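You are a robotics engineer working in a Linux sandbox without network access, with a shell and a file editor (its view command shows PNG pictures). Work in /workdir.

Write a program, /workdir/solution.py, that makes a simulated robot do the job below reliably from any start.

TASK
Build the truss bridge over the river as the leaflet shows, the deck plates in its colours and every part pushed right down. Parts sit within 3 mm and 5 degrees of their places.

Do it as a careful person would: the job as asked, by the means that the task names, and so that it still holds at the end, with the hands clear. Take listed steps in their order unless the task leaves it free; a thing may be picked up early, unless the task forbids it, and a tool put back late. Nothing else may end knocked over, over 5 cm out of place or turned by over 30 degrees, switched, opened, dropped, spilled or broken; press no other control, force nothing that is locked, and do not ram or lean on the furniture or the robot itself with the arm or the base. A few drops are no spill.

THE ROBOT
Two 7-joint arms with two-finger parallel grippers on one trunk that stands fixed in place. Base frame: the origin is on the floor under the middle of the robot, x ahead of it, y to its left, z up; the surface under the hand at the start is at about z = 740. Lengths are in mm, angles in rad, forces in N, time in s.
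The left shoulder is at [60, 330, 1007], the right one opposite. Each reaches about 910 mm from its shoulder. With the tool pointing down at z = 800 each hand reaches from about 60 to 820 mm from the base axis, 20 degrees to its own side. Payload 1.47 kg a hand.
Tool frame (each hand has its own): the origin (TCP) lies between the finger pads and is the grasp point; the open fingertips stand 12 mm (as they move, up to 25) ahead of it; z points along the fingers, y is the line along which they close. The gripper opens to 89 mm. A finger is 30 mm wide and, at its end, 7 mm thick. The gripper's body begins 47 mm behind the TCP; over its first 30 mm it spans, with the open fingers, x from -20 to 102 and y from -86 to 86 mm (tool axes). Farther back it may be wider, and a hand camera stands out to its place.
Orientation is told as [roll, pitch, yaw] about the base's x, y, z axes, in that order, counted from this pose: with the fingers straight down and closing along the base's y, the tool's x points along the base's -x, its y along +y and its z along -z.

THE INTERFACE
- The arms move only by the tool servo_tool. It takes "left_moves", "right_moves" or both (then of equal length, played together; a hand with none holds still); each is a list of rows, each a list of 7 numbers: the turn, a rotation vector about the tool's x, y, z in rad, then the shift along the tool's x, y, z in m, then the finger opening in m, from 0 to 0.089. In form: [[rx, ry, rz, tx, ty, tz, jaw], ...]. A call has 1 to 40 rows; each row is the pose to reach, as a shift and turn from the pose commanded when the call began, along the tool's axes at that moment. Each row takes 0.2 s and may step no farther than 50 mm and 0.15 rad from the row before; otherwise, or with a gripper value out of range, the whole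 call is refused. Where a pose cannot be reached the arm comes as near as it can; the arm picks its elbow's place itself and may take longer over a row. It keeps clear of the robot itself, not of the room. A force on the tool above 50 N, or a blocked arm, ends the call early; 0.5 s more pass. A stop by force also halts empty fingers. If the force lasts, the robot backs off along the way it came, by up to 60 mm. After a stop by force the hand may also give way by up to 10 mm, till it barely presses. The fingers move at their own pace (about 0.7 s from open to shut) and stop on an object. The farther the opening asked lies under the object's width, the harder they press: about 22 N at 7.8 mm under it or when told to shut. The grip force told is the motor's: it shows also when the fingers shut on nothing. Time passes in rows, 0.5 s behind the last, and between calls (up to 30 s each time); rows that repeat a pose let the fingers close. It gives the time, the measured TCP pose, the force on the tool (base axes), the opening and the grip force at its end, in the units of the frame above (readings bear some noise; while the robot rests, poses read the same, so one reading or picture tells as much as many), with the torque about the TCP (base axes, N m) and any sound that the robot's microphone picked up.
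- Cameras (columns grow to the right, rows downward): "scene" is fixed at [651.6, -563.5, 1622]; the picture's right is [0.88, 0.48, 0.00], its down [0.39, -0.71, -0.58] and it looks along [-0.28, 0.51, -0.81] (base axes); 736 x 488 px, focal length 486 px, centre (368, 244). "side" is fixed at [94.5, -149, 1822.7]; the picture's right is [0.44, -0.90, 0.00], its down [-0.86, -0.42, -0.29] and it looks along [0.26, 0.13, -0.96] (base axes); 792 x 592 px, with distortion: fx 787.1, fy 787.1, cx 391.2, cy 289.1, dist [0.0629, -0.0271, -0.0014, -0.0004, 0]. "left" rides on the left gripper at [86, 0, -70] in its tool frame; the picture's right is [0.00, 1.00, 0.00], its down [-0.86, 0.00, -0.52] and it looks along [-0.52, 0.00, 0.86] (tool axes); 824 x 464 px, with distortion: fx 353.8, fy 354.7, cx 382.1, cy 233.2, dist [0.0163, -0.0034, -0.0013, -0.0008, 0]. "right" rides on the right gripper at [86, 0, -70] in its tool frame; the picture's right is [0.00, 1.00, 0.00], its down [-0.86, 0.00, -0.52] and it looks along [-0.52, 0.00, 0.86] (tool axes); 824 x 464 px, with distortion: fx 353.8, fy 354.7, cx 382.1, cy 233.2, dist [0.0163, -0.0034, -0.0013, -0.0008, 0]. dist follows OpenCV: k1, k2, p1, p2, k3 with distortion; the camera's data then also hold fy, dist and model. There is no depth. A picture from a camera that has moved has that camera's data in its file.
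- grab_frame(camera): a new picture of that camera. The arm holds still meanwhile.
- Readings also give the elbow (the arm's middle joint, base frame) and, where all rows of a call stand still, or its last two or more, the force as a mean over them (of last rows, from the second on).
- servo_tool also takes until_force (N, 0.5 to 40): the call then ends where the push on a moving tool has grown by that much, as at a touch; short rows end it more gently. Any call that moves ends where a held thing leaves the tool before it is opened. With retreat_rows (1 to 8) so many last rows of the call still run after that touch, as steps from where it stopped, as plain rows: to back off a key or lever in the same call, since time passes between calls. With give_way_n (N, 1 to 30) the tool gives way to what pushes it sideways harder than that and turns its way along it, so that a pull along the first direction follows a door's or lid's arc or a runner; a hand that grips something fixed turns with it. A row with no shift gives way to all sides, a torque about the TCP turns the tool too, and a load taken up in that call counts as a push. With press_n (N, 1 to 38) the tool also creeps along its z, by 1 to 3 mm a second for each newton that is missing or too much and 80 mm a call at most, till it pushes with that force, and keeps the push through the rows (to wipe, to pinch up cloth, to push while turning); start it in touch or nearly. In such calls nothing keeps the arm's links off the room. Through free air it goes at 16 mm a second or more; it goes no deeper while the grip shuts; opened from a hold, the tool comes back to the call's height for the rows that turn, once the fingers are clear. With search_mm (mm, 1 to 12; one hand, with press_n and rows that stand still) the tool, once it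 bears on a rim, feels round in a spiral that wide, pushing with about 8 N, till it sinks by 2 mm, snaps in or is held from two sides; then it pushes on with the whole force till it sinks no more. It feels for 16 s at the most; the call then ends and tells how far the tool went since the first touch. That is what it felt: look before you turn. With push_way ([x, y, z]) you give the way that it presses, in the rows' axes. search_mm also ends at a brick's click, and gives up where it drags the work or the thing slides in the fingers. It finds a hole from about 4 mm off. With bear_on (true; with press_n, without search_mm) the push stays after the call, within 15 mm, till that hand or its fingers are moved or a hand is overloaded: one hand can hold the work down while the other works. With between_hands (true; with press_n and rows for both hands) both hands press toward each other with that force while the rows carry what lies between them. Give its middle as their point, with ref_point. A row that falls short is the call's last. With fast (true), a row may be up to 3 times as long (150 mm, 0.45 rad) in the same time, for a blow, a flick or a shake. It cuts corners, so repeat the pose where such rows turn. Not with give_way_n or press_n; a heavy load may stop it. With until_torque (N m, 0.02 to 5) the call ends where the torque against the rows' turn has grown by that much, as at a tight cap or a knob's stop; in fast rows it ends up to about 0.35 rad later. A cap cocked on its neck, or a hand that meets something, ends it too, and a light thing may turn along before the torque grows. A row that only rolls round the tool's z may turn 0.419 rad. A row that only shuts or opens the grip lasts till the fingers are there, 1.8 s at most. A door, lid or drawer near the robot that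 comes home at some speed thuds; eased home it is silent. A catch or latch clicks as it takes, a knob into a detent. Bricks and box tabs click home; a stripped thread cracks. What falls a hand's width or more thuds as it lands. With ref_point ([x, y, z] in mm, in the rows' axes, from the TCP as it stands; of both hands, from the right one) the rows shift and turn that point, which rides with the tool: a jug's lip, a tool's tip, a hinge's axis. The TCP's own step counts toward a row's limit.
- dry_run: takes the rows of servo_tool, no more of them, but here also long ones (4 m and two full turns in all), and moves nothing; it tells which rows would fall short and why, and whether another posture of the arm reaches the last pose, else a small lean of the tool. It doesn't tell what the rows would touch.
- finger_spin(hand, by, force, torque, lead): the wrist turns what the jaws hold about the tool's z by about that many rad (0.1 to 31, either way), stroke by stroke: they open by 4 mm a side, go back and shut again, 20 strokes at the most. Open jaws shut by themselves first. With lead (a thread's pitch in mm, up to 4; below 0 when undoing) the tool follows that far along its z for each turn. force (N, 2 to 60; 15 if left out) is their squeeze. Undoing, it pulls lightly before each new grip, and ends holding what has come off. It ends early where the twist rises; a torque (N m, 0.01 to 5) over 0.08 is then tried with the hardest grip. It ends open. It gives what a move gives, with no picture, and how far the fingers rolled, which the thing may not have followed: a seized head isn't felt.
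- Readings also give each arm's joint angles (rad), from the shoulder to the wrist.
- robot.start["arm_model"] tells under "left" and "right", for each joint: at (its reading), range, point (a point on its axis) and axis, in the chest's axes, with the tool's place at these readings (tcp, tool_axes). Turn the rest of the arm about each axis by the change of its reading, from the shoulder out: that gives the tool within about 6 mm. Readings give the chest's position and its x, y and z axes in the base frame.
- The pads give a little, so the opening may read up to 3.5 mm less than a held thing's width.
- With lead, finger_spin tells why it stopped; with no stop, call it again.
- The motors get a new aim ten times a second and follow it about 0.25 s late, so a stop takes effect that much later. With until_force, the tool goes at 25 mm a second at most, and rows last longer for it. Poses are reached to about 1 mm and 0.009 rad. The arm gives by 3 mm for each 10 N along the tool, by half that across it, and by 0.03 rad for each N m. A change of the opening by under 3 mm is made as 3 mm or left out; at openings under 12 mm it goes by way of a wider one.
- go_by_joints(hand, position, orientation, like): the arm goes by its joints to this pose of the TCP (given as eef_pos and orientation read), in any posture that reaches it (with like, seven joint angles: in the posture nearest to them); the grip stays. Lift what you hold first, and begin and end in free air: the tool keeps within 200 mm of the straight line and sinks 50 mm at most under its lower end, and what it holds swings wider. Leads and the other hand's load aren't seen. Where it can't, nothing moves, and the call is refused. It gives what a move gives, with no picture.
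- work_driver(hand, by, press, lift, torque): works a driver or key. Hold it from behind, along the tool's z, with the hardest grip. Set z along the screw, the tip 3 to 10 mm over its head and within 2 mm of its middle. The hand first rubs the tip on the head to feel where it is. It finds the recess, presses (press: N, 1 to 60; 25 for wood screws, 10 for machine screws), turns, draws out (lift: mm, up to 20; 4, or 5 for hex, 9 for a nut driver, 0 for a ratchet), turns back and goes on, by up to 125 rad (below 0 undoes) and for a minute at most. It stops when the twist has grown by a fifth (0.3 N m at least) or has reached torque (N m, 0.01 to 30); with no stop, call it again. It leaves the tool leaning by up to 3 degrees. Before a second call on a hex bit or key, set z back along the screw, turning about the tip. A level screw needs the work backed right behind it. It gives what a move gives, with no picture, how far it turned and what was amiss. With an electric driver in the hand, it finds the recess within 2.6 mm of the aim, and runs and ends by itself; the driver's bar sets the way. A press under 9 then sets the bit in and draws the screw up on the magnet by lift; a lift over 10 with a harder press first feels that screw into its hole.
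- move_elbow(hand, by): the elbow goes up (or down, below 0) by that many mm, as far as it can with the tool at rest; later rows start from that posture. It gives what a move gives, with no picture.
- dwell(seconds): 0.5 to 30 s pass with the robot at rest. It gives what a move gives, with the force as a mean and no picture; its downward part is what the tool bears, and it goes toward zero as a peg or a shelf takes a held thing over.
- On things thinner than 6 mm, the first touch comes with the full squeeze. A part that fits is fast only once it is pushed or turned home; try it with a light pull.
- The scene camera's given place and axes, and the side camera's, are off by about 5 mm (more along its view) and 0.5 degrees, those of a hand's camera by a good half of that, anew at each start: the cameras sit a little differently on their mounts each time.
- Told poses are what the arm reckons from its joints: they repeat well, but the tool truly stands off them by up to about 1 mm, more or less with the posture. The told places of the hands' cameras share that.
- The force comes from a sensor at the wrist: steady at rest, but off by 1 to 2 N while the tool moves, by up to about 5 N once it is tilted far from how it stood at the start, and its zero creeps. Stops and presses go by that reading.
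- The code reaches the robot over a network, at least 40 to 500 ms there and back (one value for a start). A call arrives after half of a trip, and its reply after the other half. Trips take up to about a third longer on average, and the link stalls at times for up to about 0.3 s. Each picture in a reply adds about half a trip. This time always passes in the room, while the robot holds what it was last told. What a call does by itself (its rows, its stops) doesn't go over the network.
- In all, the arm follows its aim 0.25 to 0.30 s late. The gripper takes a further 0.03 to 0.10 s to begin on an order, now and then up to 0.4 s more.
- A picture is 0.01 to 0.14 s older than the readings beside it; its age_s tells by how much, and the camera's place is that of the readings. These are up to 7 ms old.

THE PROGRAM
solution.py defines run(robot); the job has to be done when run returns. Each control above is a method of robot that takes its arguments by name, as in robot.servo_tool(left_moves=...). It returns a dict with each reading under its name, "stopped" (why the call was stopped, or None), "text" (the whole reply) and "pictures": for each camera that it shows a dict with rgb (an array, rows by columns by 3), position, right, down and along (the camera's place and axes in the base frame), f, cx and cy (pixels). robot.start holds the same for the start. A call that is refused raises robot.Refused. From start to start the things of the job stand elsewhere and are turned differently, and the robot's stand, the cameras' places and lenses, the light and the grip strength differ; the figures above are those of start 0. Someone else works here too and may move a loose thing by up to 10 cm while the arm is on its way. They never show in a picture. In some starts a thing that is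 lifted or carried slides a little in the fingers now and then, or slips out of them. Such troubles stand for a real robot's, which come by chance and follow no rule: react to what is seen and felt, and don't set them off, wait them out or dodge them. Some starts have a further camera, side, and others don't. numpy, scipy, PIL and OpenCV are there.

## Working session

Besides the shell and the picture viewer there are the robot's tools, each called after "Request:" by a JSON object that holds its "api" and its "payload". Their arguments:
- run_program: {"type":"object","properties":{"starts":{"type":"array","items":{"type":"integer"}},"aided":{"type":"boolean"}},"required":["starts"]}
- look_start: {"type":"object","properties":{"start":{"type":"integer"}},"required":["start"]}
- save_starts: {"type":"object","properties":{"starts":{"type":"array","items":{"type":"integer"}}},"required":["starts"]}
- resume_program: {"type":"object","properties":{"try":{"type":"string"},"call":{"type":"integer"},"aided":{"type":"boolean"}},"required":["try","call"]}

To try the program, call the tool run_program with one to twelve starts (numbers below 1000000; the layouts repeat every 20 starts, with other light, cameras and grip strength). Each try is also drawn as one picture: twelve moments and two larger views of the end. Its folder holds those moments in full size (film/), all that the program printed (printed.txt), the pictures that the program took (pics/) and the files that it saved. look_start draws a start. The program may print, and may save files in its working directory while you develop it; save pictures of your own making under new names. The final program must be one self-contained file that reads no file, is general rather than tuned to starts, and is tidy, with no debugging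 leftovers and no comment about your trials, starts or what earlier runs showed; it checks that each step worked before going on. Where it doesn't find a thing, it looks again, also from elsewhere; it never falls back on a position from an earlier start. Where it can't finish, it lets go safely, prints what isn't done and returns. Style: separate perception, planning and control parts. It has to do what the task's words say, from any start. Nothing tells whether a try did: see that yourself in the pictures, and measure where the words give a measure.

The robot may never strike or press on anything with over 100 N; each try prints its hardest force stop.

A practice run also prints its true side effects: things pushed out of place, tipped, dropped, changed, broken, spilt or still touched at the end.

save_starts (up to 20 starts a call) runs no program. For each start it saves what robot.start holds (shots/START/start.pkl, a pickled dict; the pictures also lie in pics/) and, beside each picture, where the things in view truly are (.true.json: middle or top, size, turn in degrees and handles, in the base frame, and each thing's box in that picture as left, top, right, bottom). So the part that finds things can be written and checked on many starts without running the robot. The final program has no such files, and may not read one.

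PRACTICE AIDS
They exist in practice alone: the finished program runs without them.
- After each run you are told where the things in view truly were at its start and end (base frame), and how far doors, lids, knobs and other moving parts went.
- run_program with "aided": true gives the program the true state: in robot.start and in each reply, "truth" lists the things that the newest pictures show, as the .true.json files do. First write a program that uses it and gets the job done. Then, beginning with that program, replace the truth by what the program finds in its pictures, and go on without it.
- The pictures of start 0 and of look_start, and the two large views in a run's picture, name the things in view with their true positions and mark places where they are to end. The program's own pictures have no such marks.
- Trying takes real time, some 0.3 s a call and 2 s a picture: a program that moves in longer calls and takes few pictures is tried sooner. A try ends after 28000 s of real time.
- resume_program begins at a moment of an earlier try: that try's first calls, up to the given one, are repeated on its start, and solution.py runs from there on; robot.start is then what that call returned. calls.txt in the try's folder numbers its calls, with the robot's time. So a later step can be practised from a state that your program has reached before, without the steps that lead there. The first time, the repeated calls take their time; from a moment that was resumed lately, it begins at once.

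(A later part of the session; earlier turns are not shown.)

Request:
{"api": "run_program", "payload": {"starts": [405,406,407,409,411,414,415,416,419,402,403,408], "aided": false}}

```text
start 405: the program ran to its end; ended at 610 s after 348 calls; force stops 0; side effects: none; picture: runs/022_start405/film.png
truly, at the start (base frame, mm): bridge pier middle [546.0, 341.0, 780.0], turned -93.0 degrees; bridge pier middle [467.0, -354.0, 770.0], turned -146.0 degrees; pegged girder middle [234.0, 80.0, 758.0], turned -90.0 degrees; deck plate middle [400.0, -193.0, 756.0], turned -23.0 degrees; deck plate middle [305.0, 395.0, 756.0], turned -90.0 degrees; deck plate middle [383.0, 361.0, 756.0], turned -112.0 degrees; deck plate middle [507.0, -241.0, 756.0], turned -77.0 degrees; deck plate middle [370.0, -383.0, 745.0], turned -159.0 degrees; deck plate middle [466.0, 439.0, 756.0], turned -75.0 degrees; side truss middle [473.0, 60.0, 798.0], turned -90.0 degrees; side truss middle [523.0, 60.0, 798.0], turned -90.0 degrees; notched tie middle [306.0, 276.0, 759.0], turned 123.0 degrees; notched tie middle [454.0, 251.0, 759.0], turned 107.0 degrees; notched tie middle [272.0, -354.0, 748.0], turned -56.0 degrees; river base middle [370.0, 60.0, 758.0], turned -90.0 degrees; bridge project board middle [395.0, 60.0, 752.0], turned -90.0 degrees
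truly, at the end (base frame, mm): bridge pier middle [371.0, 164.0, 785.0], turned -90.0 degrees; bridge pier middle [371.0, -46.0, 785.0], turned -90.0 degrees; pegged girder middle [370.0, 59.0, 814.0], turned -90.0 degrees; deck plate middle [370.0, -51.0, 820.0], turned 90.0 degrees; deck plate middle [371.0, 124.0, 820.0], turned -89.0 degrees; deck plate middle [370.0, 80.0, 820.0], turned -90.0 degrees; deck plate middle [370.0, 36.0, 820.0], turned -90.0 degrees; deck plate middle [370.0, -7.0, 820.0], turned -90.0 degrees; deck plate middle [370.0, 169.0, 820.0], turned -90.0 degrees; side truss middle [340.0, 60.0, 839.0], turned -90.0 degrees; side truss middle [402.0, 60.0, 839.0], turned -90.0 degrees; notched tie middle [371.0, -15.0, 882.0], turned 90.0 degrees; notched tie middle [371.0, 134.0, 882.0], turned 90.0 degrees; notched tie middle [370.0, 60.0, 882.0], turned 90.0 degrees; red plug middle [496.0, -469.0, 747.0], turned -1.0 degrees; green plug middle [466.0, -569.0, 747.0], turned -1.0 degrees
320 The fingers did not close on the plate.
610 The bridge is built.

start 406: the program ran to its end; ended at 860 s after 399 calls; force stops 0; side effects: none; picture: runs/022_start406/film.png
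truly, at the start (base frame, mm): bridge pier middle [409.0, 262.0, 767.0], turned -87.0 degrees; bridge pier middle [367.0, -266.0, 767.0], turned -40.0 degrees; pegged girder middle [269.0, -40.0, 760.0], turned -90.0 degrees; deck plate middle [421.0, -489.0, 745.0], turned -3.0 degrees; deck plate middle [305.0, 295.0, 756.0], turned -90.0 degrees; deck plate middle [400.0, 338.0, 756.0], turned -41.0 degrees; deck plate middle [541.0, -373.0, 756.0], turned 156.0 degrees; deck plate middle [250.0, -484.0, 745.0], turned 12.0 degrees; deck plate middle [518.0, 299.0, 756.0], turned 134.0 degrees; side truss middle [473.0, -40.0, 798.0], turned -90.0 degrees; side truss middle [523.0, -40.0, 798.0], turned -90.0 degrees; notched tie middle [378.0, 150.0, 759.0], turned 84.0 degrees; notched tie middle [299.0, 223.0, 759.0], turned -76.0 degrees; notched tie middle [486.0, -460.0, 754.0], turned -168.0 degrees; bridge leaflet middle [671.0, 0.0, 873.0], turned -90.0 degrees; bridge project board middle [395.0, -40.0, 752.0], turned -90.0 degrees
truly, at the end (base frame, mm): bridge pier middle [369.0, 65.0, 785.0], turned 90.0 degrees; bridge pier middle [369.0, -145.0, 785.0], turned -90.0 degrees; pegged girder middle [370.0, -40.0, 814.0], turned -90.0 degrees; deck plate middle [369.0, -150.0, 820.0], turned 90.0 degrees; deck plate middle [369.0, 25.0, 820.0], turned -89.0 degrees; deck plate middle [369.0, -19.0, 820.0], turned -89.0 degrees; deck plate middle [370.0, -62.0, 820.0], turned -90.0 degrees; deck plate middle [370.0, -106.0, 820.0], turned 90.0 degrees; deck plate middle [369.0, 70.0, 820.0], turned 89.0 degrees; side truss middle [338.0, -39.0, 839.0], turned -90.0 degrees; side truss middle [400.0, -39.0, 839.0], turned -90.0 degrees; notched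 tie middle [369.0, -39.0, 882.0], turned -90.0 degrees; notched tie middle [370.0, 35.0, 882.0], turned -90.0 degrees; notched tie middle [370.0, -115.0, 882.0], turned -90.0 degrees; red plug middle [496.0, -569.0, 747.0], turned -1.0 degrees; folded blue t-shirt middle [580.0, 501.0, 771.0], turned -89.0 degrees
860 The bridge is built.

start 407: the program ran to its end; ended at 679 s after 370 calls; force stops 0; side effects: none; picture: runs/022_start407/film.png
truly, at the start (base frame, mm): bridge pier middle [502.0, 188.0, 780.0], turned -83.0 degrees; bridge pier middle [484.0, -151.0, 767.0], turned -59.0 degrees; pegged girder middle [269.0, 10.0, 760.0], turned -90.0 degrees; deck plate middle [484.0, -433.0, 745.0], turned -106.0 degrees; deck plate middle [275.0, 378.0, 756.0], turned -37.0 degrees; deck plate middle [395.0, 345.0, 756.0], turned -90.0 degrees; deck plate middle [561.0, -281.0, 753.0], turned -30.0 degrees; deck plate middle [325.0, -337.0, 756.0], turned 148.0 degrees; deck plate middle [650.0, 352.0, 745.0], turned -162.0 degrees; side truss middle [473.0, 10.0, 798.0], turned -90.0 degrees; side truss middle [523.0, 10.0, 798.0], turned -90.0 degrees; notched tie middle [341.0, 228.0, 759.0], turned -94.0 degrees; notched tie middle [388.0, 299.0, 759.0], turned 93.0 degrees; notched tie middle [348.0, -227.0, 759.0], turned -176.0 degrees; river base middle [370.0, 10.0, 758.0], turned -90.0 degrees; bridge project board middle [395.0, 10.0, 752.0], turned -90.0 degrees
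truly, at the end (base frame, mm): bridge pier middle [370.0, 115.0, 785.0], turned -90.0 degrees; bridge pier middle [370.0, -95.0, 785.0], turned -90.0 degrees; pegged girder middle [370.0, 9.0, 814.0], turned -90.0 degrees; deck plate middle [370.0, -101.0, 820.0], turned -90.0 degrees; deck plate middle [370.0, 75.0, 820.0], turned -90.0 degrees; deck plate middle [370.0, 31.0, 820.0], turned -90.0 degrees; deck plate middle [371.0, -12.0, 820.0], turned 90.0 degrees; deck plate middle [370.0, -57.0, 820.0], turned -90.0 degrees; deck plate middle [369.0, 119.0, 820.0], turned 90.0 degrees; side truss middle [339.0, 10.0, 839.0], turned -90.0 degrees; side truss middle [401.0, 9.0, 839.0], turned -90.0 degrees; notched tie middle [370.0, 85.0, 882.0], turned -90.0 degrees; notched tie middle [370.0, 9.0, 882.0], turned 90.0 degrees; notched tie middle [370.0, -66.0, 882.0], turned -90.0 degrees; red plug middle [496.0, -519.0, 747.0], turned -1.0 degrees; green plug middle [466.0, -619.0, 747.0], turned -1.0 degrees
679 The bridge is built.

start 409: the program ran to its end; ended at 677 s after 358 calls; force stops 0; side effects: none; picture: runs/022_start409/film.png
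truly, at the start (base frame, mm): bridge pier middle [603.0, 386.0, 756.0], turned 150.0 degrees; bridge pier middle [485.0, -273.0, 780.0], turned 26.0 degrees; pegged girder middle [269.0, 60.0, 760.0], turned -90.0 degrees; deck plate middle [400.0, -237.0, 756.0], turned -10.0 degrees; deck plate middle [375.0, 319.0, 756.0], turned -180.0 degrees; deck plate middle [457.0, 347.0, 756.0], turned 81.0 degrees; deck plate middle [608.0, -286.0, 745.0], turned 164.0 degrees; deck plate middle [406.0, -364.0, 745.0], turned -73.0 degrees; deck plate middle [494.0, 420.0, 756.0], turned 18.0 degrees; side truss middle [473.0, 60.0, 798.0], turned -90.0 degrees; side truss middle [523.0, 60.0, 798.0], turned -90.0 degrees; notched tie middle [331.0, 266.0, 759.0], turned 77.0 degrees; notched tie middle [297.0, 340.0, 759.0], turned -71.0 degrees; notched tie middle [285.0, -196.0, 759.0], turned -47.0 degrees; river base middle [370.0, 60.0, 758.0], turned -90.0 degrees; bridge leaflet middle [672.0, 43.0, 873.0], turned -91.0 degrees
truly, at the end (base frame, mm): bridge pier middle [371.0, 165.0, 785.0], turned 90.0 degrees; bridge pier middle [370.0, -45.0, 785.0], turned 89.0 degrees; pegged girder middle [370.0, 60.0, 814.0], turned -90.0 degrees; deck plate middle [370.0, -50.0, 820.0], turned 91.0 degrees; deck plate middle [370.0, 125.0, 820.0], turned 90.0 degrees; deck plate middle [370.0, 82.0, 820.0], turned 90.0 degrees; deck plate middle [370.0, 38.0, 820.0], turned -91.0 degrees; deck plate middle [370.0, -6.0, 820.0], turned -89.0 degrees; deck plate middle [370.0, 169.0, 820.0], turned -90.0 degrees; side truss middle [339.0, 61.0, 839.0], turned -90.0 degrees; side truss middle [401.0, 60.0, 839.0], turned -90.0 degrees; notched tie middle [371.0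, 135.0, 882.0], turned 90.0 degrees; notched tie middle [371.0, 61.0, 882.0], turned -90.0 degrees; notched tie middle [370.0, -14.0, 882.0], turned -91.0 degrees; red plug middle [496.0, -469.0, 747.0], turned -1.0 degrees; green plug middle [466.0, -569.0, 747.0], turned -1.0 degrees
677 The bridge is built.

start 411: the program ran to its end; ended at 739 s after 404 calls; force stops 0; side effects: none; picture: runs/022_start411/film.png
truly, at the start (base frame, mm): bridge pier middle [498.0, 320.0, 780.0], turned 175.0 degrees; bridge pier middle [432.0, -183.0, 780.0], turned -35.0 degrees; pegged girder middle [419.0, 60.0, 760.0], turned -90.0 degrees; deck plate middle [517.0, -257.0, 756.0], turned 35.0 degrees; deck plate middle [435.0, 377.0, 756.0], turned -2.0 degrees; deck plate middle [571.0, 370.0, 756.0], turned 89.0 degrees; deck plate middle [672.0, -309.0, 756.0], turned -10.0 degrees; deck plate middle [408.0, -322.0, 756.0], turned 168.0 degrees; deck plate middle [806.0, 300.0, 745.0], turned 0.0 degrees; side truss middle [623.0, 60.0, 798.0], turned -90.0 degrees; side truss middle [673.0, 60.0, 798.0], turned -90.0 degrees; notched tie middle [568.0, 435.0, 759.0], turned 127.0 degrees; notched tie middle [655.0, 411.0, 759.0], turned 34.0 degrees; notched tie middle [561.0, -374.0, 748.0], turned -112.0 degrees; river base middle [520.0, 60.0, 758.0], turned -90.0 degrees; bridge project board middle [545.0, 60.0, 752.0], turned -90.0 degrees
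truly, at the end (base frame, mm): bridge pier middle [519.0, 165.0, 785.0], turned 90.0 degrees; bridge pier middle [519.0, -45.0, 785.0], turned -90.0 degrees; pegged girder middle [520.0, 59.0, 814.0], turned -90.0 degrees; deck plate middle [521.0, -51.0, 820.0], turned 90.0 degrees; deck plate middle [519.0, 125.0, 820.0], turned -90.0 degrees; deck plate middle [519.0, 81.0, 820.0], turned 90.0 degrees; deck plate middle [519.0, 37.0, 820.0], turned 91.0 degrees; deck plate middle [520.0, -7.0, 820.0], turned -90.0 degrees; deck plate middle [519.0, 169.0, 820.0], turned -90.0 degrees; side truss middle [488.0, 60.0, 839.0], turned -90.0 degrees; side truss middle [550.0, 60.0, 839.0], turned -90.0 degrees; notched tie middle [519.0, 135.0, 882.0], turned 91.0 degrees; notched tie middle [519.0, 60.0, 882.0], turned -89.0 degrees; notched tie middle [519.0, -15.0, 882.0], turned -89.0 degrees; red plug middle [646.0, -468.0, 747.0], turned -1.0 degrees; green plug middle [616.0, -569.0, 747.0], turned -1.0 degrees
218 The part slipped out of the fingers.
739 The bridge is built.

start 414: the program ran to its end; ended at 941 s after 408 calls; force stops 0; side effects: none; picture: runs/022_start414/film.png
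truly, at the start (base frame, mm): bridge pier middle [470.0, 195.0, 782.0], turned -90.0 degrees; bridge pier middle [391.0, -307.0, 780.0], turned 25.0 degrees; pegged girder middle [253.0, 9.0, 760.0], turned 85.0 degrees; deck plate middle [389.0, -466.0, 745.0], turned -142.0 degrees; deck plate middle [305.0, 295.0, 756.0], turned -90.0 degrees; deck plate middle [390.0, 311.0, 756.0], turned 6.0 degrees; deck plate middle [543.0, -355.0, 756.0], turned 54.0 degrees; deck plate middle [295.0, -336.0, 756.0], turned 38.0 degrees; deck plate middle [455.0, 300.0, 756.0], turned 171.0 degrees; side truss middle [473.0, -40.0, 798.0], turned -90.0 degrees; side truss middle [523.0, -40.0, 798.0], turned -90.0 degrees; notched tie middle [577.0, 287.0, 746.0], turned -179.0 degrees; notched tie middle [307.0, 195.0, 759.0], turned -45.0 degrees; notched tie middle [286.0, -250.0, 759.0], turned 116.0 degrees; river base middle [370.0, -40.0, 758.0], turned -90.0 degrees; bridge project board middle [395.0, -40.0, 752.0], turned -90.0 degrees
truly, at the end (base frame, mm): bridge pier middle [370.0, 64.0, 785.0], turned -90.0 degrees; bridge pier middle [370.0, -146.0, 785.0], turned 90.0 degrees; pegged girder middle [370.0, -41.0, 814.0], turned 90.0 degrees; deck plate middle [370.0, -151.0, 820.0], turned -90.0 degrees; deck plate middle [370.0, 25.0, 820.0], turned -90.0 degrees; deck plate middle [370.0, -19.0, 820.0], turned -91.0 degrees; deck plate middle [370.0, -63.0, 820.0], turned 89.0 degrees; deck plate middle [369.0, -107.0, 820.0], turned 89.0 degrees; deck plate middle [370.0, 69.0, 820.0], turned 90.0 degrees; side truss middle [339.0, -40.0, 839.0], turned -90.0 degrees; side truss middle [401.0, -40.0, 839.0], turned -90.0 degrees; notched tie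 middle [369.0, -41.0, 882.0], turned -90.0 degrees; notched tie middle [370.0, 34.0, 882.0], turned -90.0 degrees; notched tie middle [370.0, -115.0, 882.0], turned 90.0 degrees; red plug middle [496.0, -569.0, 747.0], turned -1.0 degrees; folded blue t-shirt middle [580.0, 500.0, 771.0], turned -89.0 degrees
248 The fingers met something on their way to the plate.
941 The bridge is built.

start 415: the program ran to its end; ended at 889 s after 411 calls; force stops 0; side effects: none; picture: runs/022_start415/film.png
truly, at the start (base frame, mm): bridge pier middle [396.0, 274.0, 781.0], turned 130.0 degrees; bridge pier middle [560.0, -375.0, 756.0], turned 89.0 degrees; pegged girder middle [269.0, 60.0, 760.0], turned -90.0 degrees; deck plate middle [323.0, -165.0, 756.0], turned -82.0 degrees; deck plate middle [283.0, 407.0, 756.0], turned -134.0 degrees; deck plate middle [358.0, 360.0, 756.0], turned 71.0 degrees; deck plate middle [380.0, -314.0, 756.0], turned 172.0 degrees; deck plate middle [272.0, -393.0, 745.0], turned 119.0 degrees; deck plate middle [470.0, 419.0, 756.0], turned 4.0 degrees; side truss middle [473.0, 60.0, 798.0], turned -90.0 degrees; side truss middle [523.0, 60.0, 798.0], turned -90.0 degrees; notched tie middle [527.0, 344.0, 759.0], turned 72.0 degrees; notched tie middle [292.0, 275.0, 759.0], turned -99.0 degrees; notched tie middle [233.0, -244.0, 757.0], turned -138.0 degrees; river base middle [370.0, 60.0, 758.0], turned -90.0 degrees; bridge project board middle [395.0, 60.0, 752.0], turned -90.0 degrees
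truly, at the end (base frame, mm): bridge pier middle [370.0, 166.0, 785.0], turned 90.0 degrees; bridge pier middle [370.0, -44.0, 785.0], turned 90.0 degrees; pegged girder middle [370.0, 61.0, 814.0], turned -90.0 degrees; deck plate middle [370.0, -48.0, 820.0], turned -90.0 degrees; deck plate middle [371.0, 127.0, 820.0], turned 90.0 degrees; deck plate middle [370.0, 83.0, 820.0], turned 90.0 degrees; deck plate middle [370.0, 39.0, 820.0], turned -90.0 degrees; deck plate middle [370.0, -5.0, 820.0], turned 90.0 degrees; deck plate middle [371.0, 171.0, 820.0], turned -90.0 degrees; side truss middle [339.0, 61.0, 839.0], turned -90.0 degrees; side truss middle [401.0, 61.0, 839.0], turned -90.0 degrees; notched tie middle [370.0, 61.0, 882.0], turned 90.0 degrees; notched tie middle [370.0, 136.0, 882.0], turned -90.0 degrees; notched tie middle [370.0, -14.0, 882.0], turned -90.0 degrees; red plug middle [496.0, -469.0, 747.0], turned -1.0 degrees; green plug middle [466.0, -569.0, 747.0], turned -1.0 degrees
282 The pier would not go into its place.
889 The bridge is built.

start 416: the program ran to its end; ended at 715 s after 424 calls; force stops 0; side effects: none; picture: runs/022_start416/film.png
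truly, at the start (base frame, mm): bridge pier middle [620.0, 245.0, 782.0], turned -90.0 degrees; bridge pier middle [674.0, -191.0, 780.0], turned -165.0 degrees; pegged girder middle [398.0, -3.0, 760.0], turned -96.0 degrees; deck plate middle [547.0, -292.0, 756.0], turned -130.0 degrees; deck plate middle [439.0, 369.0, 756.0], turned 51.0 degrees; deck plate middle [545.0, 345.0, 756.0], turned -90.0 degrees; deck plate middle [632.0, -426.0, 745.0], turned 10.0 degrees; deck plate middle [384.0, -309.0, 754.0], turned -156.0 degrees; deck plate middle [786.0, 326.0, 745.0], turned -71.0 degrees; side truss middle [623.0, 10.0, 798.0], turned -90.0 degrees; side truss middle [673.0, 10.0, 798.0], turned -90.0 degrees; notched tie middle [470.0, 228.0, 759.0], turned -90.0 degrees; notched tie middle [635.0, 318.0, 759.0], turned -132.0 degrees; notched tie middle [367.0, -212.0, 746.0], turned 8.0 degrees; river base middle [520.0, 10.0, 758.0], turned -90.0 degrees; bridge project board middle [545.0, 10.0, 752.0], turned -90.0 degrees
truly, at the end (base frame, mm): bridge pier middle [520.0, 115.0, 785.0], turned -90.0 degrees; bridge pier middle [520.0, -95.0, 785.0], turned -90.0 degrees; pegged girder middle [520.0, 10.0, 814.0], turned -90.0 degrees; deck plate middle [520.0, -100.0, 820.0], turned -89.0 degrees; deck plate middle [520.0, 76.0, 820.0], turned 90.0 degrees; deck plate middle [520.0, 32.0, 820.0], turned -90.0 degrees; deck plate middle [520.0, -12.0, 820.0], turned 90.0 degrees; deck plate middle [520.0, -56.0, 820.0], turned -90.0 degrees; deck plate middle [520.0, 120.0, 820.0], turned 90.0 degrees; side truss middle [489.0, 9.0, 839.0], turned -90.0 degrees; side truss middle [551.0, 10.0, 839.0], turned -90.0 degrees; notched tie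 middle [521.0, 84.0, 882.0], turned -90.0 degrees; notched tie middle [520.0, 9.0, 882.0], turned -90.0 degrees; notched tie middle [520.0, -65.0, 882.0], turned 90.0 degrees; red plug middle [646.0, -518.0, 747.0], turned -1.0 degrees; green plug middle [616.0, -619.0, 747.0], turned -1.0 degrees
368 The fingers did not close on the plate.
569 The part slipped out of the fingers.
715 The bridge is built.

start 419: the program ran to its end; ended at 717 s after 395 calls; force stops 0; side effects: none; picture: runs/022_start419/film.png
truly, at the start (base frame, mm): bridge pier middle [702.0, 403.0, 756.0], turned 164.0 degrees; bridge pier middle [526.0, -308.0, 769.0], turned -119.0 degrees; pegged girder middle [369.0, 110.0, 760.0], turned -90.0 degrees; deck plate middle [522.0, -197.0, 756.0], turned 26.0 degrees; deck plate middle [405.0, 445.0, 756.0], turned -90.0 degrees; deck plate middle [481.0, 461.0, 756.0], turned 51.0 degrees; deck plate middle [606.0, -181.0, 756.0], turned 93.0 degrees; deck plate middle [349.0, -235.0, 756.0], turned -64.0 degrees; deck plate middle [566.0, 473.0, 756.0], turned -143.0 degrees; side truss middle [573.0, 110.0, 798.0], turned -90.0 degrees; side truss middle [623.0, 110.0, 798.0], turned -90.0 degrees; notched tie middle [405.0, 337.0, 759.0], turned 101.0 degrees; notched tie middle [490.0, 327.0, 759.0], turned 175.0 degrees; notched tie middle [471.0, -109.0, 759.0], turned 98.0 degrees; river base middle [470.0, 110.0, 758.0], turned -90.0 degrees; bridge project board middle [495.0, 110.0, 752.0], turned -90.0 degrees
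truly, at the end (base frame, mm): bridge pier middle [471.0, 215.0, 785.0], turned 90.0 degrees; bridge pier middle [470.0, 5.0, 785.0], turned -90.0 degrees; pegged girder middle [470.0, 109.0, 814.0], turned -90.0 degrees; deck plate middle [470.0, -1.0, 820.0], turned 92.0 degrees; deck plate middle [470.0, 175.0, 820.0], turned -90.0 degrees; deck plate middle [469.0, 131.0, 820.0], turned 90.0 degrees; deck plate middle [469.0, 87.0, 820.0], turned 90.0 degrees; deck plate middle [470.0, 44.0, 820.0], turned -91.0 degrees; deck plate middle [470.0, 219.0, 820.0], turned -91.0 degrees; side truss middle [440.0, 110.0, 839.0], turned -90.0 degrees; side truss middle [502.0, 110.0, 839.0], turned -90.0 degrees; notched tie middle [470.0, 110.0, 882.0], turned 90.0 degrees; notched tie middle [470.0, 185.0, 882.0], turned 90.0 degrees; notched tie middle [471.0, 35.0, 882.0], turned 90.0 degrees; red plug middle [596.0, -419.0, 747.0], turned -1.0 degrees; green plug middle [566.0, -519.0, 747.0], turned -1.0 degrees
371 The fingers met something on their way to the plate.
717 The bridge is built.

start 402: the program ran to its end; ended at 687 s after 392 calls; force stops 0; side effects: none; picture: runs/022_start402/film.png
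truly, at the start (base frame, mm): bridge pier middle [497.0, 259.0, 780.0], turned -84.0 degrees; bridge pier middle [264.0, -231.0, 780.0], turned -24.0 degrees; pegged girder middle [269.0, 60.0, 760.0], turned -90.0 degrees; deck plate middle [387.0, -146.0, 756.0], turned -49.0 degrees; deck plate middle [326.0, 424.0, 756.0], turned -100.0 degrees; deck plate middle [395.0, 395.0, 756.0], turned -90.0 degrees; deck plate middle [426.0, -310.0, 756.0], turned 89.0 degrees; deck plate middle [338.0, -333.0, 752.0], turned 84.0 degrees; deck plate middle [521.0, 421.0, 756.0], turned 40.0 degrees; side truss middle [473.0, 60.0, 798.0], turned -90.0 degrees; side truss middle [523.0, 60.0, 798.0], turned -90.0 degrees; notched tie middle [320.0, 278.0, 759.0], turned -90.0 degrees; notched tie middle [320.0, 327.0, 759.0], turned -90.0 degrees; notched tie middle [250.0, -336.0, 748.0], turned 72.0 degrees; river base middle [370.0, 60.0, 758.0], turned -90.0 degrees; bridge project board middle [395.0, 60.0, 752.0], turned -90.0 degrees
truly, at the end (base frame, mm): bridge pier middle [371.0, 164.0, 785.0], turned -90.0 degrees; bridge pier middle [370.0, -46.0, 785.0], turned -90.0 degrees; pegged girder middle [371.0, 59.0, 814.0], turned -90.0 degrees; deck plate middle [371.0, -51.0, 820.0], turned -89.0 degrees; deck plate middle [371.0, 124.0, 820.0], turned -91.0 degrees; deck plate middle [371.0, 81.0, 820.0], turned -90.0 degrees; deck plate middle [371.0, 36.0, 820.0], turned 90.0 degrees; deck plate middle [370.0, -8.0, 820.0], turned -90.0 degrees; deck plate middle [371.0, 168.0, 820.0], turned 89.0 degrees; side truss middle [340.0, 59.0, 839.0], turned -90.0 degrees; side truss middle [402.0, 59.0, 839.0], turned -90.0 degrees; notched tie middle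 [370.0, 59.0, 882.0], turned -90.0 degrees; notched tie middle [371.0, 134.0, 882.0], turned -90.0 degrees; notched tie middle [371.0, -16.0, 882.0], turned -90.0 degrees; red plug middle [496.0, -469.0, 747.0], turned -1.0 degrees; green plug middle [466.0, -569.0, 747.0], turned -1.0 degrees
476 The fingers did not close on the tie.
687 The bridge is built.

start 403: the program ran to its end; ended at 692 s after 364 calls; force stops 0; side effects: none; picture: runs/022_start403/film.png
truly, at the start (base frame, mm): bridge pier middle [564.0, 243.0, 780.0], turned 96.0 degrees; bridge pier middle [489.0, -462.0, 769.0], turned -127.0 degrees; pegged girder middle [319.0, -40.0, 760.0], turned -90.0 degrees; deck plate middle [376.0, -450.0, 745.0], turned -89.0 degrees; deck plate middle [341.0, 279.0, 756.0], turned 170.0 degrees; deck plate middle [445.0, 295.0, 756.0], turned -90.0 degrees; deck plate middle [515.0, -346.0, 756.0], turned 31.0 degrees; deck plate middle [281.0, -342.0, 754.0], turned 64.0 degrees; deck plate middle [528.0, 313.0, 756.0], turned 83.0 degrees; side truss middle [523.0, -40.0, 798.0], turned -90.0 degrees; side truss middle [573.0, -40.0, 798.0], turned -90.0 degrees; notched tie middle [370.0, 178.0, 759.0], turned -90.0 degrees; notched tie middle [495.0, 149.0, 759.0], turned 77.0 degrees; notched tie middle [577.0, -251.0, 759.0], turned -178.0 degrees; bridge leaflet middle [719.0, -69.0, 873.0], turned -92.0 degrees; river base middle [420.0, -40.0, 758.0], turned -90.0 degrees
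truly, at the end (base frame, mm): bridge pier middle [421.0, 66.0, 785.0], turned 90.0 degrees; bridge pier middle [421.0, -144.0, 785.0], turned -90.0 degrees; pegged girder middle [420.0, -39.0, 814.0], turned -90.0 degrees; deck plate middle [421.0, -149.0, 820.0], turned -90.0 degrees; deck plate middle [420.0, 27.0, 820.0], turned 90.0 degrees; deck plate middle [420.0, -17.0, 820.0], turned -89.0 degrees; deck plate middle [420.0, -61.0, 820.0], turned 90.0 degrees; deck plate middle [420.0, -104.0, 820.0], turned 90.0 degrees; deck plate middle [419.0, 71.0, 820.0], turned 89.0 degrees; side truss middle [390.0, -40.0, 839.0], turned -90.0 degrees; side truss middle [452.0, -40.0, 839.0], turned -90.0 degrees; notched tie middle [420.0, -40.0, 882.0], turned -90.0 degrees; notched tie middle [421.0, 35.0, 882.0], turned 90.0 degrees; notched tie middle [421.0, -114.0, 882.0], turned -90.0 degrees; red plug middle [546.0, -569.0, 747.0], turned -1.0 degrees; green plug middle [516.0, -669.0, 747.0], turned -1.0 degrees
107 The fingers met something on their way to the pier.
692 The bridge is built.

start 408: the program ran to its end; ended at 811 s after 353 calls; force stops 0; side effects: none; picture: runs/022_start408/film.png
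truly, at the start (base frame, mm): bridge pier middle [629.0, 228.0, 770.0], turned 49.0 degrees; bridge pier middle [445.0, -274.0, 781.0], turned -123.0 degrees; pegged girder middle [319.0, -40.0, 760.0], turned -90.0 degrees; deck plate middle [473.0, -358.0, 756.0], turned 34.0 degrees; deck plate middle [392.0, 230.0, 756.0], turned 2.0 degrees; deck plate middle [476.0, 254.0, 756.0], turned 178.0 degrees; deck plate middle [610.0, -384.0, 752.0], turned 0.0 degrees; deck plate middle [353.0, -449.0, 745.0], turned -2.0 degrees; deck plate middle [562.0, 316.0, 756.0], turned -36.0 degrees; side truss middle [523.0, -40.0, 798.0], turned -90.0 degrees; side truss middle [573.0, -40.0, 798.0], turned -90.0 degrees; notched tie middle [331.0, 161.0, 759.0], turned -173.0 degrees; notched tie middle [506.0, 165.0, 759.0], turned 79.0 degrees; notched tie middle [268.0, -339.0, 748.0], turned 10.0 degrees; river base middle [420.0, -40.0, 758.0], turned -90.0 degrees; bridge project board middle [445.0, -40.0, 752.0], turned -90.0 degrees
truly, at the end (base frame, mm): bridge pier middle [420.0, 65.0, 785.0], turned -90.0 degrees; bridge pier middle [420.0, -145.0, 785.0], turned -90.0 degrees; pegged girder middle [420.0, -41.0, 814.0], turned -90.0 degrees; deck plate middle [419.0, -151.0, 820.0], turned 88.0 degrees; deck plate middle [421.0, 25.0, 820.0], turned -90.0 degrees; deck plate middle [421.0, -18.0, 820.0], turned 90.0 degrees; deck plate middle [419.0, -63.0, 820.0], turned 90.0 degrees; deck plate middle [420.0, -107.0, 820.0], turned -90.0 degrees; deck plate middle [420.0, 69.0, 820.0], turned -92.0 degrees; side truss middle [389.0, -39.0, 839.0], turned -90.0 degrees; side truss middle [451.0, -39.0, 839.0], turned -90.0 degrees; notched tie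 middle [420.0, 35.0, 882.0], turned 90.0 degrees; notched tie middle [419.0, -39.0, 882.0], turned 90.0 degrees; notched tie middle [420.0, -115.0, 882.0], turned 90.0 degrees; red plug middle [546.0, -569.0, 747.0], turned -1.0 degrees; green plug middle [516.0, -669.0, 747.0], turned -1.0 degrees
811 The bridge is built.
```

```bash
cd /workdir; cp -r dev dev_bak10; ls runs/022_start405 runs/022_start405/film; cat v/fin.py; cat v/lg.sh
```

```text
runs/022_start405:
calls.txt
film
film.png
out.txt
pics
printed.txt
solution.py
trace.pkl

runs/022_start405/film:
00_0s.png
01_27s.png
02_49s.png
03_97s.png
04_138s.png
05_180s.png
06_215s.png
07_271s.png
08_339s.png
09_422s.png
10_499s.png
11_610s.png
import sys; sys.path.insert(0,'/workdir/dev')
from tr import *
NOM={'bridge pier':[(0,y,785) for y in(-105,105)],'pegged girder':[(0,0,814)],'deck plate':[(0,y,820) for y in PLATE_PLACES],'side truss':[(x,0,839) for x in(-31,31)],'notched tie':[(0,y,882) for y in TIE_PLACES]}
for run in sorted(sum((glob.glob(f'runs/{p}_start*') for p in sys.argv[1:]),[])):
    T=Trace(run[5:]); bases=[]; last={}
    for n in T.states:
        for t in T.truth(n):
            if t['name']=='river base':
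                b=(*t['centre'][:2],t['yaw'])
                if not bases or bases[-1][1]!=b: bases.append((n,b))
    B=np.array([*bases[0][1][:2],0])
    for n in T.states:
        for t in T.truth(n):
            for k,p in enumerate(NOM.get(t['name'],[])):
                d=t['centre']-B-p
                if np.abs(d).max()<6: last[t['name'],k]=d[:2].astype(int).tolist()
    print(run[5:],'base',[(n,np.subtract(b,bases[0][1]).astype(int).tolist()) for n,b in bases[1:]],*[name.split()[1][:2]+str([last.get((name,k)) for k in range(len(NOM[name]))]).replace(' ','').replace('],[',' ').replace('[','').replace(']','') for name in NOM])
#!/bin/bash
# lg.sh run pattern before after max
grep -v " known \|candidates\|   elbow" runs/$1/out.txt | grep -m ${5:-1} -B ${3:-10} -A ${4:-1} -e "$2" | sed 's/  */ /g; s/truetilt/tt/; s/stopped in row//; s/on the base//' | cut -c1-170
```

View /workdir/runs/022_start405/film.png

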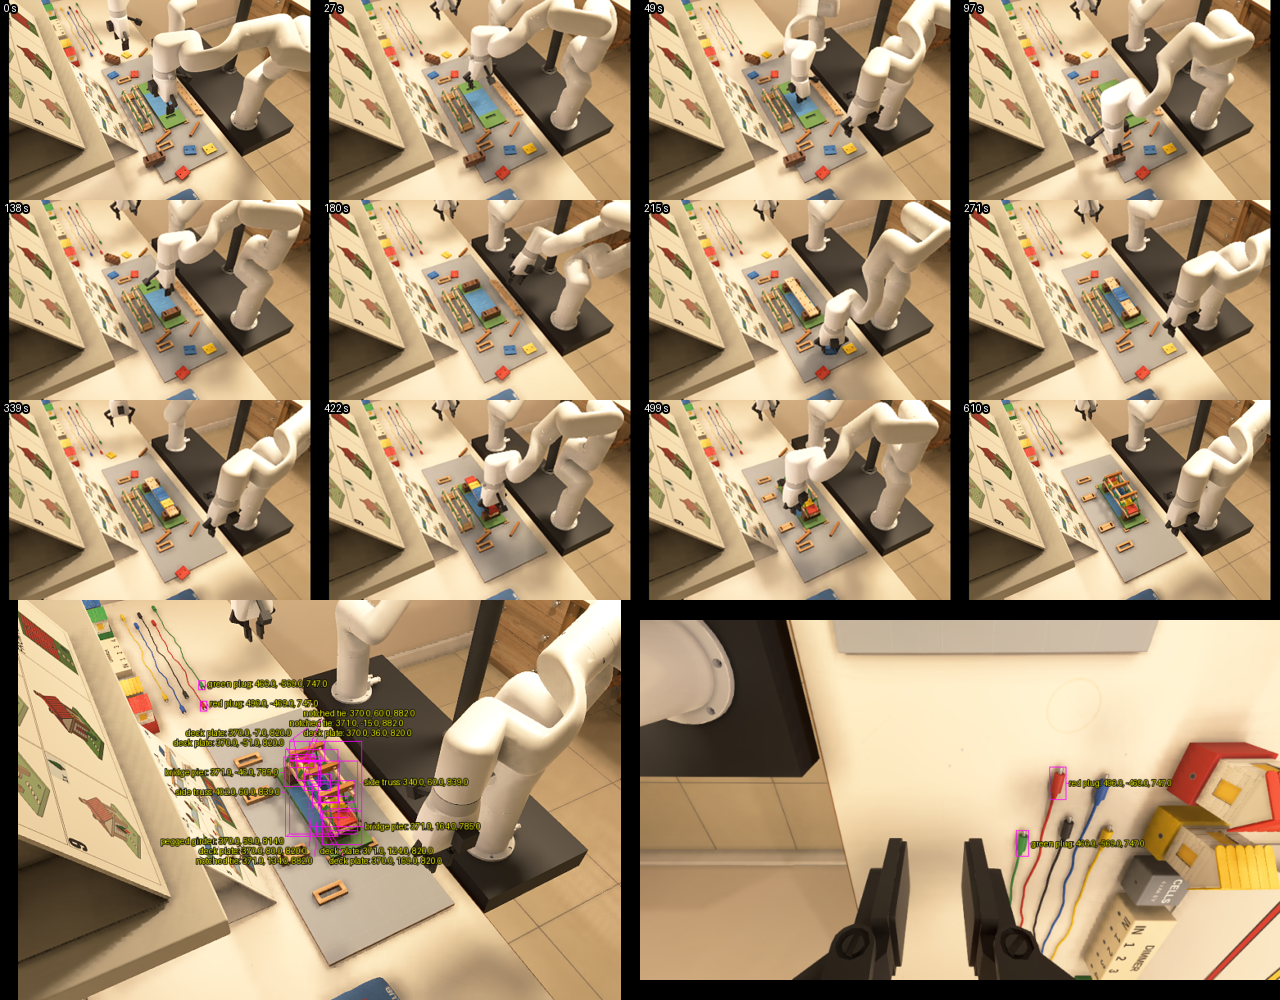

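```bash
cd /workdir && for s in 405 416 402; do echo "== $s"; v/lg.sh 022_start$s "did not close" 4 5; done; for s in 414 419 403; do echo "== $s"; v/lg.sh 022_start$s "met something" 4 5; done; echo == 415; v/lg.sh 022_start415 "would not go" 32 12
```

```text
== 405
 299.6 #165 follow True 0.75 blue plate at [369.8 82.4 820.5] tilt 1.0
 299.6 #165 seats True [[0.0, 0.3, 0.2], [0.0, 0.3, 0.5]]
 299.6 #165 Move right yellow plate at [ 370.5 -383.3 745.2] tilt 0.0 pick [ 370.5 -383.3 764.6] [-0.0, 0.0, -1.0] jaw 68 the yellow plate at (66, 0) 
 313.2 #170 confirm True 0.73 yellow plate at [ 370.2 -383.1 745.2] tilt 0.0
 320.0 #174 PRINT The fingers did not close on the plate.
 339.2 #183 confirm False 0.00 yellow plate at [ 370.2 -383.1 745.2] tilt 0.0
 339.2 #183 confirm True 0.70 red plate at [ 400.1 -193.2 756.2] tilt 0.0
 339.2 #183 confirm True 0.66 wood tie at [ 272.4 -354.2 748.2] tilt 0.0
 339.2 #183 Move right yellow plate at [ 452.3 -420.9 745.2] tilt 0.0 pick [ 452.3 -420.9 764.6] [0.0, -0.0, -1.0] jaw 68 the yellow plate at (66, 0) 
 344.2 #186 confirm True 0.71 yellow plate at [ 452.8 -420.9 745.2] tilt 0.0
== 416
 343.8 #207 follow True 0.84 yellow plate at [519.4 -56. 819.7] tilt 0.6
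 343.8 #207 seats True [[-0.1, -0.0, -0.1], [-0.1, 0.0, -0.2]]
 343.8 #207 Move left red plate at [785.8 325. 744.9] tilt 0.0 pick [785.9 324.6 767.4] [0.08, -0.24, -0.97] jaw 68 the red plate at (-110, 0) 
 359.8 #213 confirm True 0.74 red plate at [785.5 326.3 744.9] tilt 0.0
 367.9 #217 PRINT The fingers did not close on the plate.
 387.0 #226 confirm False 0.00 red plate at [785.5 326.3 744.9] tilt 0.0
 387.0 #226 confirm True 0.69 wood tie at [634.6 318.9 758.9] tilt 0.0
 387.0 #226 Move left red plate at [794.6 243.7 744.9] tilt 0.0 pick [791. 255.3 767.4] [0.08, -0.25, -0.97] jaw 68 the red plate at (-110, 0) 
 390.8 #228 confirm True 0.71 red plate at [795.3 243.5 744.9] tilt 0.0
 390.8 #228 Move left red plate at [795.3 243.5 744.9] tilt 0.0 pick [795.1 244.4 768.7] [0.15, -0.48, -0.87] jaw 68 None
== 402
 464.9 #272 seats True [[1.5, -1.6, 0.4], [1.2, -1.6, 0.4]]
 464.9 #272 seated wood truss at [402.1 58.8 839.1] tilt 0.0
 464.9 #272 Move left wood tie at [320.4 278. 758.7] tilt 0.0 pick [320.4 278. 777.1] [-0.0, 0.0, -1.0] jaw 30 the tie at (-75, 0) 
 469.3 #274 confirm True 0.83 wood tie at [319.8 277.9 758.7] tilt 0.0
 476.2 #278 PRINT The fingers did not close on the tie.
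 492.7 #287 confirm True 0.75 wood tie at [319.7 327.1 758.8] tilt 0.0
 492.7 #287 confirm False 0.01 wood tie at [319.8 277.9 758.7] tilt 0.0
 492.7 #287 Move left wood tie at [403.7 235.2 758.8] tilt 0.0 pick [447. 238.8 783. ] [-0.26, -0.02, -0.97] jaw 30 None
 504.2 #290 confirm True 0.84 wood tie at [402.9 235.2 758.7] tilt 0.0
 509.2 #294 follow True 0.79 wood tie at [402.7 235.6 759.1] tilt 0.4
== 414
 237.5 #104 seats True [[-0.2, 0.7, -0.1], [-0.2, 0.7, -0.9]]
 237.5 #104 seated wood girder at [371. -38.8 813.8] tilt 0.1
 237.5 #104 Move left blue plate at [390. 311.3 756.4] tilt 0.0 pick [390. 311.3 775.8] [0.0, -0.0, -1.0] jaw 68 the blue plate at (-22, 0) 
 242.6 #106 confirm True 0.85 blue plate at [390. 312.1 756.4] tilt 0.0
 247.7 #108 PRINT The fingers met something on their way to the plate.
 264.1 #115 confirm False 0.06 blue plate at [390. 312.1 756.4] tilt 0.0
 264.1 #115 confirm True 0.73 yellow plate at [305. 295.5 756.4] tilt 0.0
 264.1 #115 confirm True 0.76 red plate at [455. 300.9 756.4] tilt 0.0
 264.1 #115 confirm True 0.77 wood tie at [575.9 287.7 746.4] tilt 90.0
 264.1 #115 confirm True 0.84 wood tie at [307. 195.2 759.4] tilt 0.0
== 419
 357.1 #181 seats True [[0.1, -1.0, -1.1], [0.1, -0.9, -1.0]]
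 357.1 #181 seated blue plate at [469.5 87.9 819.5] tilt 0.0
 357.1 #181 Move left blue plate at [480.7 460.7 756. ] tilt 0.0 pick [480.7 460.7 775.4] [0.0, 0.0, -1.0] jaw 68 the blue plate at (-22, 0) 
 366.7 #185 confirm True 0.80 blue plate at [481.6 461.2 756. ] tilt 0.0
 370.9 #187 PRINT The fingers met something on their way to the plate.
 382.7 #194 confirm False 0.03 blue plate at [481.6 461.2 756. ] tilt 0.0
 382.7 #194 confirm True 0.77 yellow plate at [405.1 445. 756. ] tilt 0.0
 382.7 #194 confirm True 0.79 red plate at [566.1 473.3 756. ] tilt 0.0
 382.7 #194 confirm True 0.72 wood tie at [405.1 336.9 759. ] tilt 0.0
 382.7 #194 confirm True 0.78 wood tie at [490.3 327. 759. ] tilt 0.0
== 403
 65.0 #38 cal right [419.5 -40.8 757.7] [ 84.5 1.7 -65.5] [ 7. -14.]
 77.2 #43 leaflet ['red', 'yellow', 'blue', 'blue', 'yellow', 'red'] [701.4 -70.8 870.8]
 77.2 #43 Move left wood pier at [564.2 243.7 779.9] tilt 0.0 pick [564.2 243.7 805.6] [-0.0, -0.0, -1.0] jaw 50 the pier at (-105, 0) 
 102.5 #45 confirm True 0.77 wood pier at [563.7 243.2 779.9] tilt 0.0
 106.6 #47 PRINT The fingers met something on their way to the pier.
 121.0 #54 confirm True 0.76 blue plate at [444.8 295. 755.9] tilt 0.0
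 121.0 #54 confirm True 0.84 yellow plate at [340. 277.9 755.9] tilt 0.0
 121.0 #54 confirm True 0.71 red plate at [527.8 312.8 755.9] tilt 0.0
 121.0 #54 confirm False 0.07 wood pier at [563.7 243.2 779.9] tilt 0.0
 121.0 #54 confirm True 0.67 wood tie at [369.9 177.7 758.9] tilt 0.0
== 415
 222.5 #92 follow True 0.60 wood pier at [ 489.3 -265.7 795.6] tilt 91.3
 225.4 #93 picked 32.1 26.9 to [371.5 -45.2 785.5]
 232.8 #96 follow True 0.50 wood pier at [373.7 -45.6 810.5] tilt 5.9
 232.8 #96 seated None base at [370.1 59.5 757.9] tilt 0.0
 237.8 #98 lowered 8.8 F [-0.1, 0.5, -0.4] off [-0.2 0.9 8.8] [ 0.4 -0.2 0.1]
 243.2 #99 STOP  3 (right hand): it sank and bears again, or is held from two sides; the commanded pose is now the measured one
 243.2 #99 TXT the right tool went since the first touch: [-3.0, -1.9, -8.3]
 243.2 #99 pressed {'search_mm': 3} [-3.3 -1.7 -9.6] F [-0.6, 0.7, 0.6]
 244.3 #100 centred [ 1.6 0.9 -2.3] [1. 0.6 0. ] F [-1.5, -0.9, 1.1]
 245.9 #101 pressed {'slant': 0.4} [ 0.1 0.3 -0.3] F [-1.9, -2.9, 12.7]
 245.9 #102 follow True 0.47 wood pier at [368.4 -45.1 790.5] tilt 8.9
 245.9 #102 seats False [[0.7, 0.5, 1.9], [0.1, 0.6, 9.6]]
 249.8 #104 follow True 0.52 wood pier at [370.8 -46.3 811.3] tilt 1.0
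 249.8 #104 seated None base at [369.8 59.6 758.3] tilt 0.0
 254.5 #106 lowered 9.0 F [0.2, 0.3, 0.3] off [0.1 0.6 9. ] [0. 0. 0.1]
 259.8 #107 STOP  3 (right hand): it sank and bears again, or is held from two sides; the commanded pose is now the measured one
 259.8 #107 TXT the right tool went since the first touch: [-1.7, -1.2, -6.4]
 259.8 #107 pressed {'search_mm': 3} [-2.4 -1.3 -8.2] F [-0.3, 1.1, 1.4]
 261.0 #108 centred [ 1.8 0.6 -3. ] [1.2 0.6 0. ] F [-0.3, 0.7, 0.3]
 262.6 #109 pressed {'slant': 0.4} [ 0.2 0.2 -0.3] F [-1.5, -1.9, 13.2]
 262.6 #110 follow True 0.47 wood pier at [369.7 -44.9 789.5] tilt 9.4
 262.6 #110 seats False [[3.4, 0.3, 0.4], [2.7, 0.9, 8.6]]
 266.4 #112 follow True 0.51 wood pier at [369.6 -45.8 812.7] tilt 2.0
 266.4 #112 seated None base at [370.4 59.6 758.4] tilt 0.0
 271.4 #114 lowered 8.4 F [0.2, 0.3, -0.5] off [0.4 0.5 8.4] [ 0.1 -0.2 -0.2]
 275.8 #115 STOP  3 (right hand): it sank and bears again, or is held from two sides; the commanded pose is now the measured one
 275.8 #115 TXT the right tool went since the first touch: [-2.9, 0.1, -6.4]
 275.8 #115 pressed {'search_mm': 3} [-3.5 -0.1 -7.8] F [0.3, 0.7, 0.8]
 276.9 #116 centred [ 1.8 1.1 -4.3] [1.2 0.3 0. ] F [-2.0, -1.8, 2.2]
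 278.5 #117 pressed {'slant': 0.4} [ 0.1 0. -0.3] F [-0.4, -2.5, 10.6]
 278.5 #118 follow True 0.47 wood pier at [371.9 -45.7 790.4] tilt 8.7
 278.5 #118 seats False [[4.6, 0.2, 1.5], [4.0, -1.0, 9.1]]
 282.4 #119 PRINT The pier would not go into its place.
 292.2 #124 follow True 0.70 wood pier at [ 490.4 -267.3 820.1] tilt 90.6
 297.8 #126 lowered 0.7 F [-0.1, 0.5, 0.4] off [-0.4 0.3 0.7] [ 0. -0.2 -0.1]
 304.0 #131 confirm True 0.62 wood pier at [ 489.6 -265.5 795. ] tilt 90.0
 327.6 #140 confirm True 0.80 blue plate at [ 379.7 -313.9 756. ] tilt 0.0
 327.6 #140 confirm True 0.81 yellow plate at [ 271.2 -392.1 745. ] tilt 0.0
 327.6 #140 confirm True 0.84 red plate at [ 322.1 -164.5 756. ] tilt 0.0
 327.6 #140 confirm True 0.67 wood pier at [ 489.5 -267. 795. ] tilt 90.0
 327.6 #140 confirm True 0.77 wood tie at [ 229.3 -240.6 754.4] tilt 15.8
 327.6 #140 Move right wood pier at [ 489.5 -267. 795. ] tilt 90.0 pick [ 481.5 -258.9 832.3] [0.6, -0.62, -0.5] jaw 50 the pier at (105, 0) 
 332.6 #142 confirm True 0.74 wood pier at [ 489.2 -266.3 795. ] tilt 90.0
 339.2 #146 follow True 0.63 wood pier at [ 488.8 -266.9 794.8] tilt 90.2
 342.1 #147 picked 32.1 25.8 to [370.6 -45.4 785.4]
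```

```bash
cd /workdir && v/lg.sh 022_start415 "would not go" 0 40 | tail -32; python dev/tr.py 022_start415 1 3 0.8 96 102 104 110 149 152 2>&1 | tail -3
```

```text
 327.6 #140 Move right wood pier at [ 489.5 -267. 795. ] tilt 90.0 pick [ 481.5 -258.9 832.3] [0.6, -0.62, -0.5] jaw 50 the pier at (105, 0) 
 332.6 #142 confirm True 0.74 wood pier at [ 489.2 -266.3 795. ] tilt 90.0
 339.2 #146 follow True 0.63 wood pier at [ 488.8 -266.9 794.8] tilt 90.2
 342.1 #147 picked 32.1 25.8 to [370.6 -45.4 785.4]
 350.5 #150 follow True 0.73 wood pier at [370.8 -46. 815.2] tilt 0.5
 350.5 #150 seated None base at [370.6 60.7 758.5] tilt 0.1
 356.1 #152 lowered 0.2 F [-0.1, 0.5, 0.7] off [ 0.3 -0.7 0.2] [-0.1 -0.2 0.1]
 357.3 #153 centred [-1.2 0.1 -0.8] [-1. -0.1 -0.1] F [1.0, 1.0, 0.5]
 358.8 #154 pressed {'slant': 0.4} [-0.2 -0.1 -0.1] F [1.5, 0.1, 9.4]
 358.8 #155 follow True 0.70 wood pier at [369.8 -45.3 785.9] tilt 0.7
 358.8 #155 seats True [[-0.7, -0.8, 0.2], [-0.7, -0.9, 0.8]]
 366.6 #160 follow True 0.74 wood pier at [370. -45.6 784.5] tilt 0.2
 366.6 #160 seats True [[-0.6, -1.2, -0.9], [-0.6, -1.3, -0.7]]
 366.6 #160 seated wood pier at [369.9 -45.6 784.5] tilt 0.0
 366.6 #160 follow True 0.74 wood pier at [371.8 166.6 784. ] tilt 0.6
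 366.6 #160 seats True [[1.3, 1.4, -1.6], [1.3, 1.0, -1.5]]
 366.6 #160 Move left wood girder at [269.2 60. 760. ] tilt 0.0 pick [269.2 60. 775.9] [-0.0, 0.0, -1.0] jaw 55 the girder at (0, 0) 
 376.8 #163 confirm True 0.87 wood girder at [268.6 60.5 760. ] tilt 0.0
 385.1 #167 follow True 0.84 wood girder at [269. 60.9 760.3] tilt 0.1
 388.2 #168 picked 45.9 25.0 to [369.7 59.5 809.8]
 393.6 #171 follow True 0.86 wood girder at [370.3 59.7 843.9] tilt 0.2
 393.6 #171 seated wood pier at [369.2 164.7 785.2] tilt 0.0
 393.6 #171 seated wood pier at [369.2 -45.2 785. ] tilt 0.0
 399.8 #173 lowered -0.1 F [0.1, 0.1, 0.3] off [ 0.2 0.6 -0.1] [ 0.2 -0.1 0.2]
 400.9 #174 centred [ 0.4 -0.3 -0.1] [ 0.4 -0.4 0. ] F [-1.4, 0.4, 0.6]
 402.5 #175 pressed {'slant': 0.4} [ 0. 0.1 -0.2] F [-2.7, 3.0, 13.4]
 402.5 #176 follow True 0.86 wood girder at [369.8 60. 814. ] tilt 0.2
 402.5 #176 seats True [[0.4, 0.3, 0.3], [0.8, 0.3, -0.5]]
 410.4 #181 follow True 0.86 wood girder at [370.3 59.8 814.5] tilt 0.1
 410.4 #181 seats True [[0.9, 0.1, 0.3], [1.2, 0.1, 0.5]]
 410.4 #181 seated wood girder at [370.3 59.9 814.4] tilt 0.0
 410.4 #181 Move left blue plate at [357.6 360. 756. ] tilt 0.0 pick [357.6 360. 775.4] [-0.0, -0.0, -1.0] jaw 68 the blue plate at (-22, 0) 
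    x=s.states[n]; f=s.final(x['hand']); p=s.picture(n)
      ~~~~~~~~^^^
KeyError: 149
```

```bash
cd /workdir && python dev/tr.py 022_start415 1 2 0.9 92 96 104 150 2>&1 | tail -3
```

```text
(no output)
```

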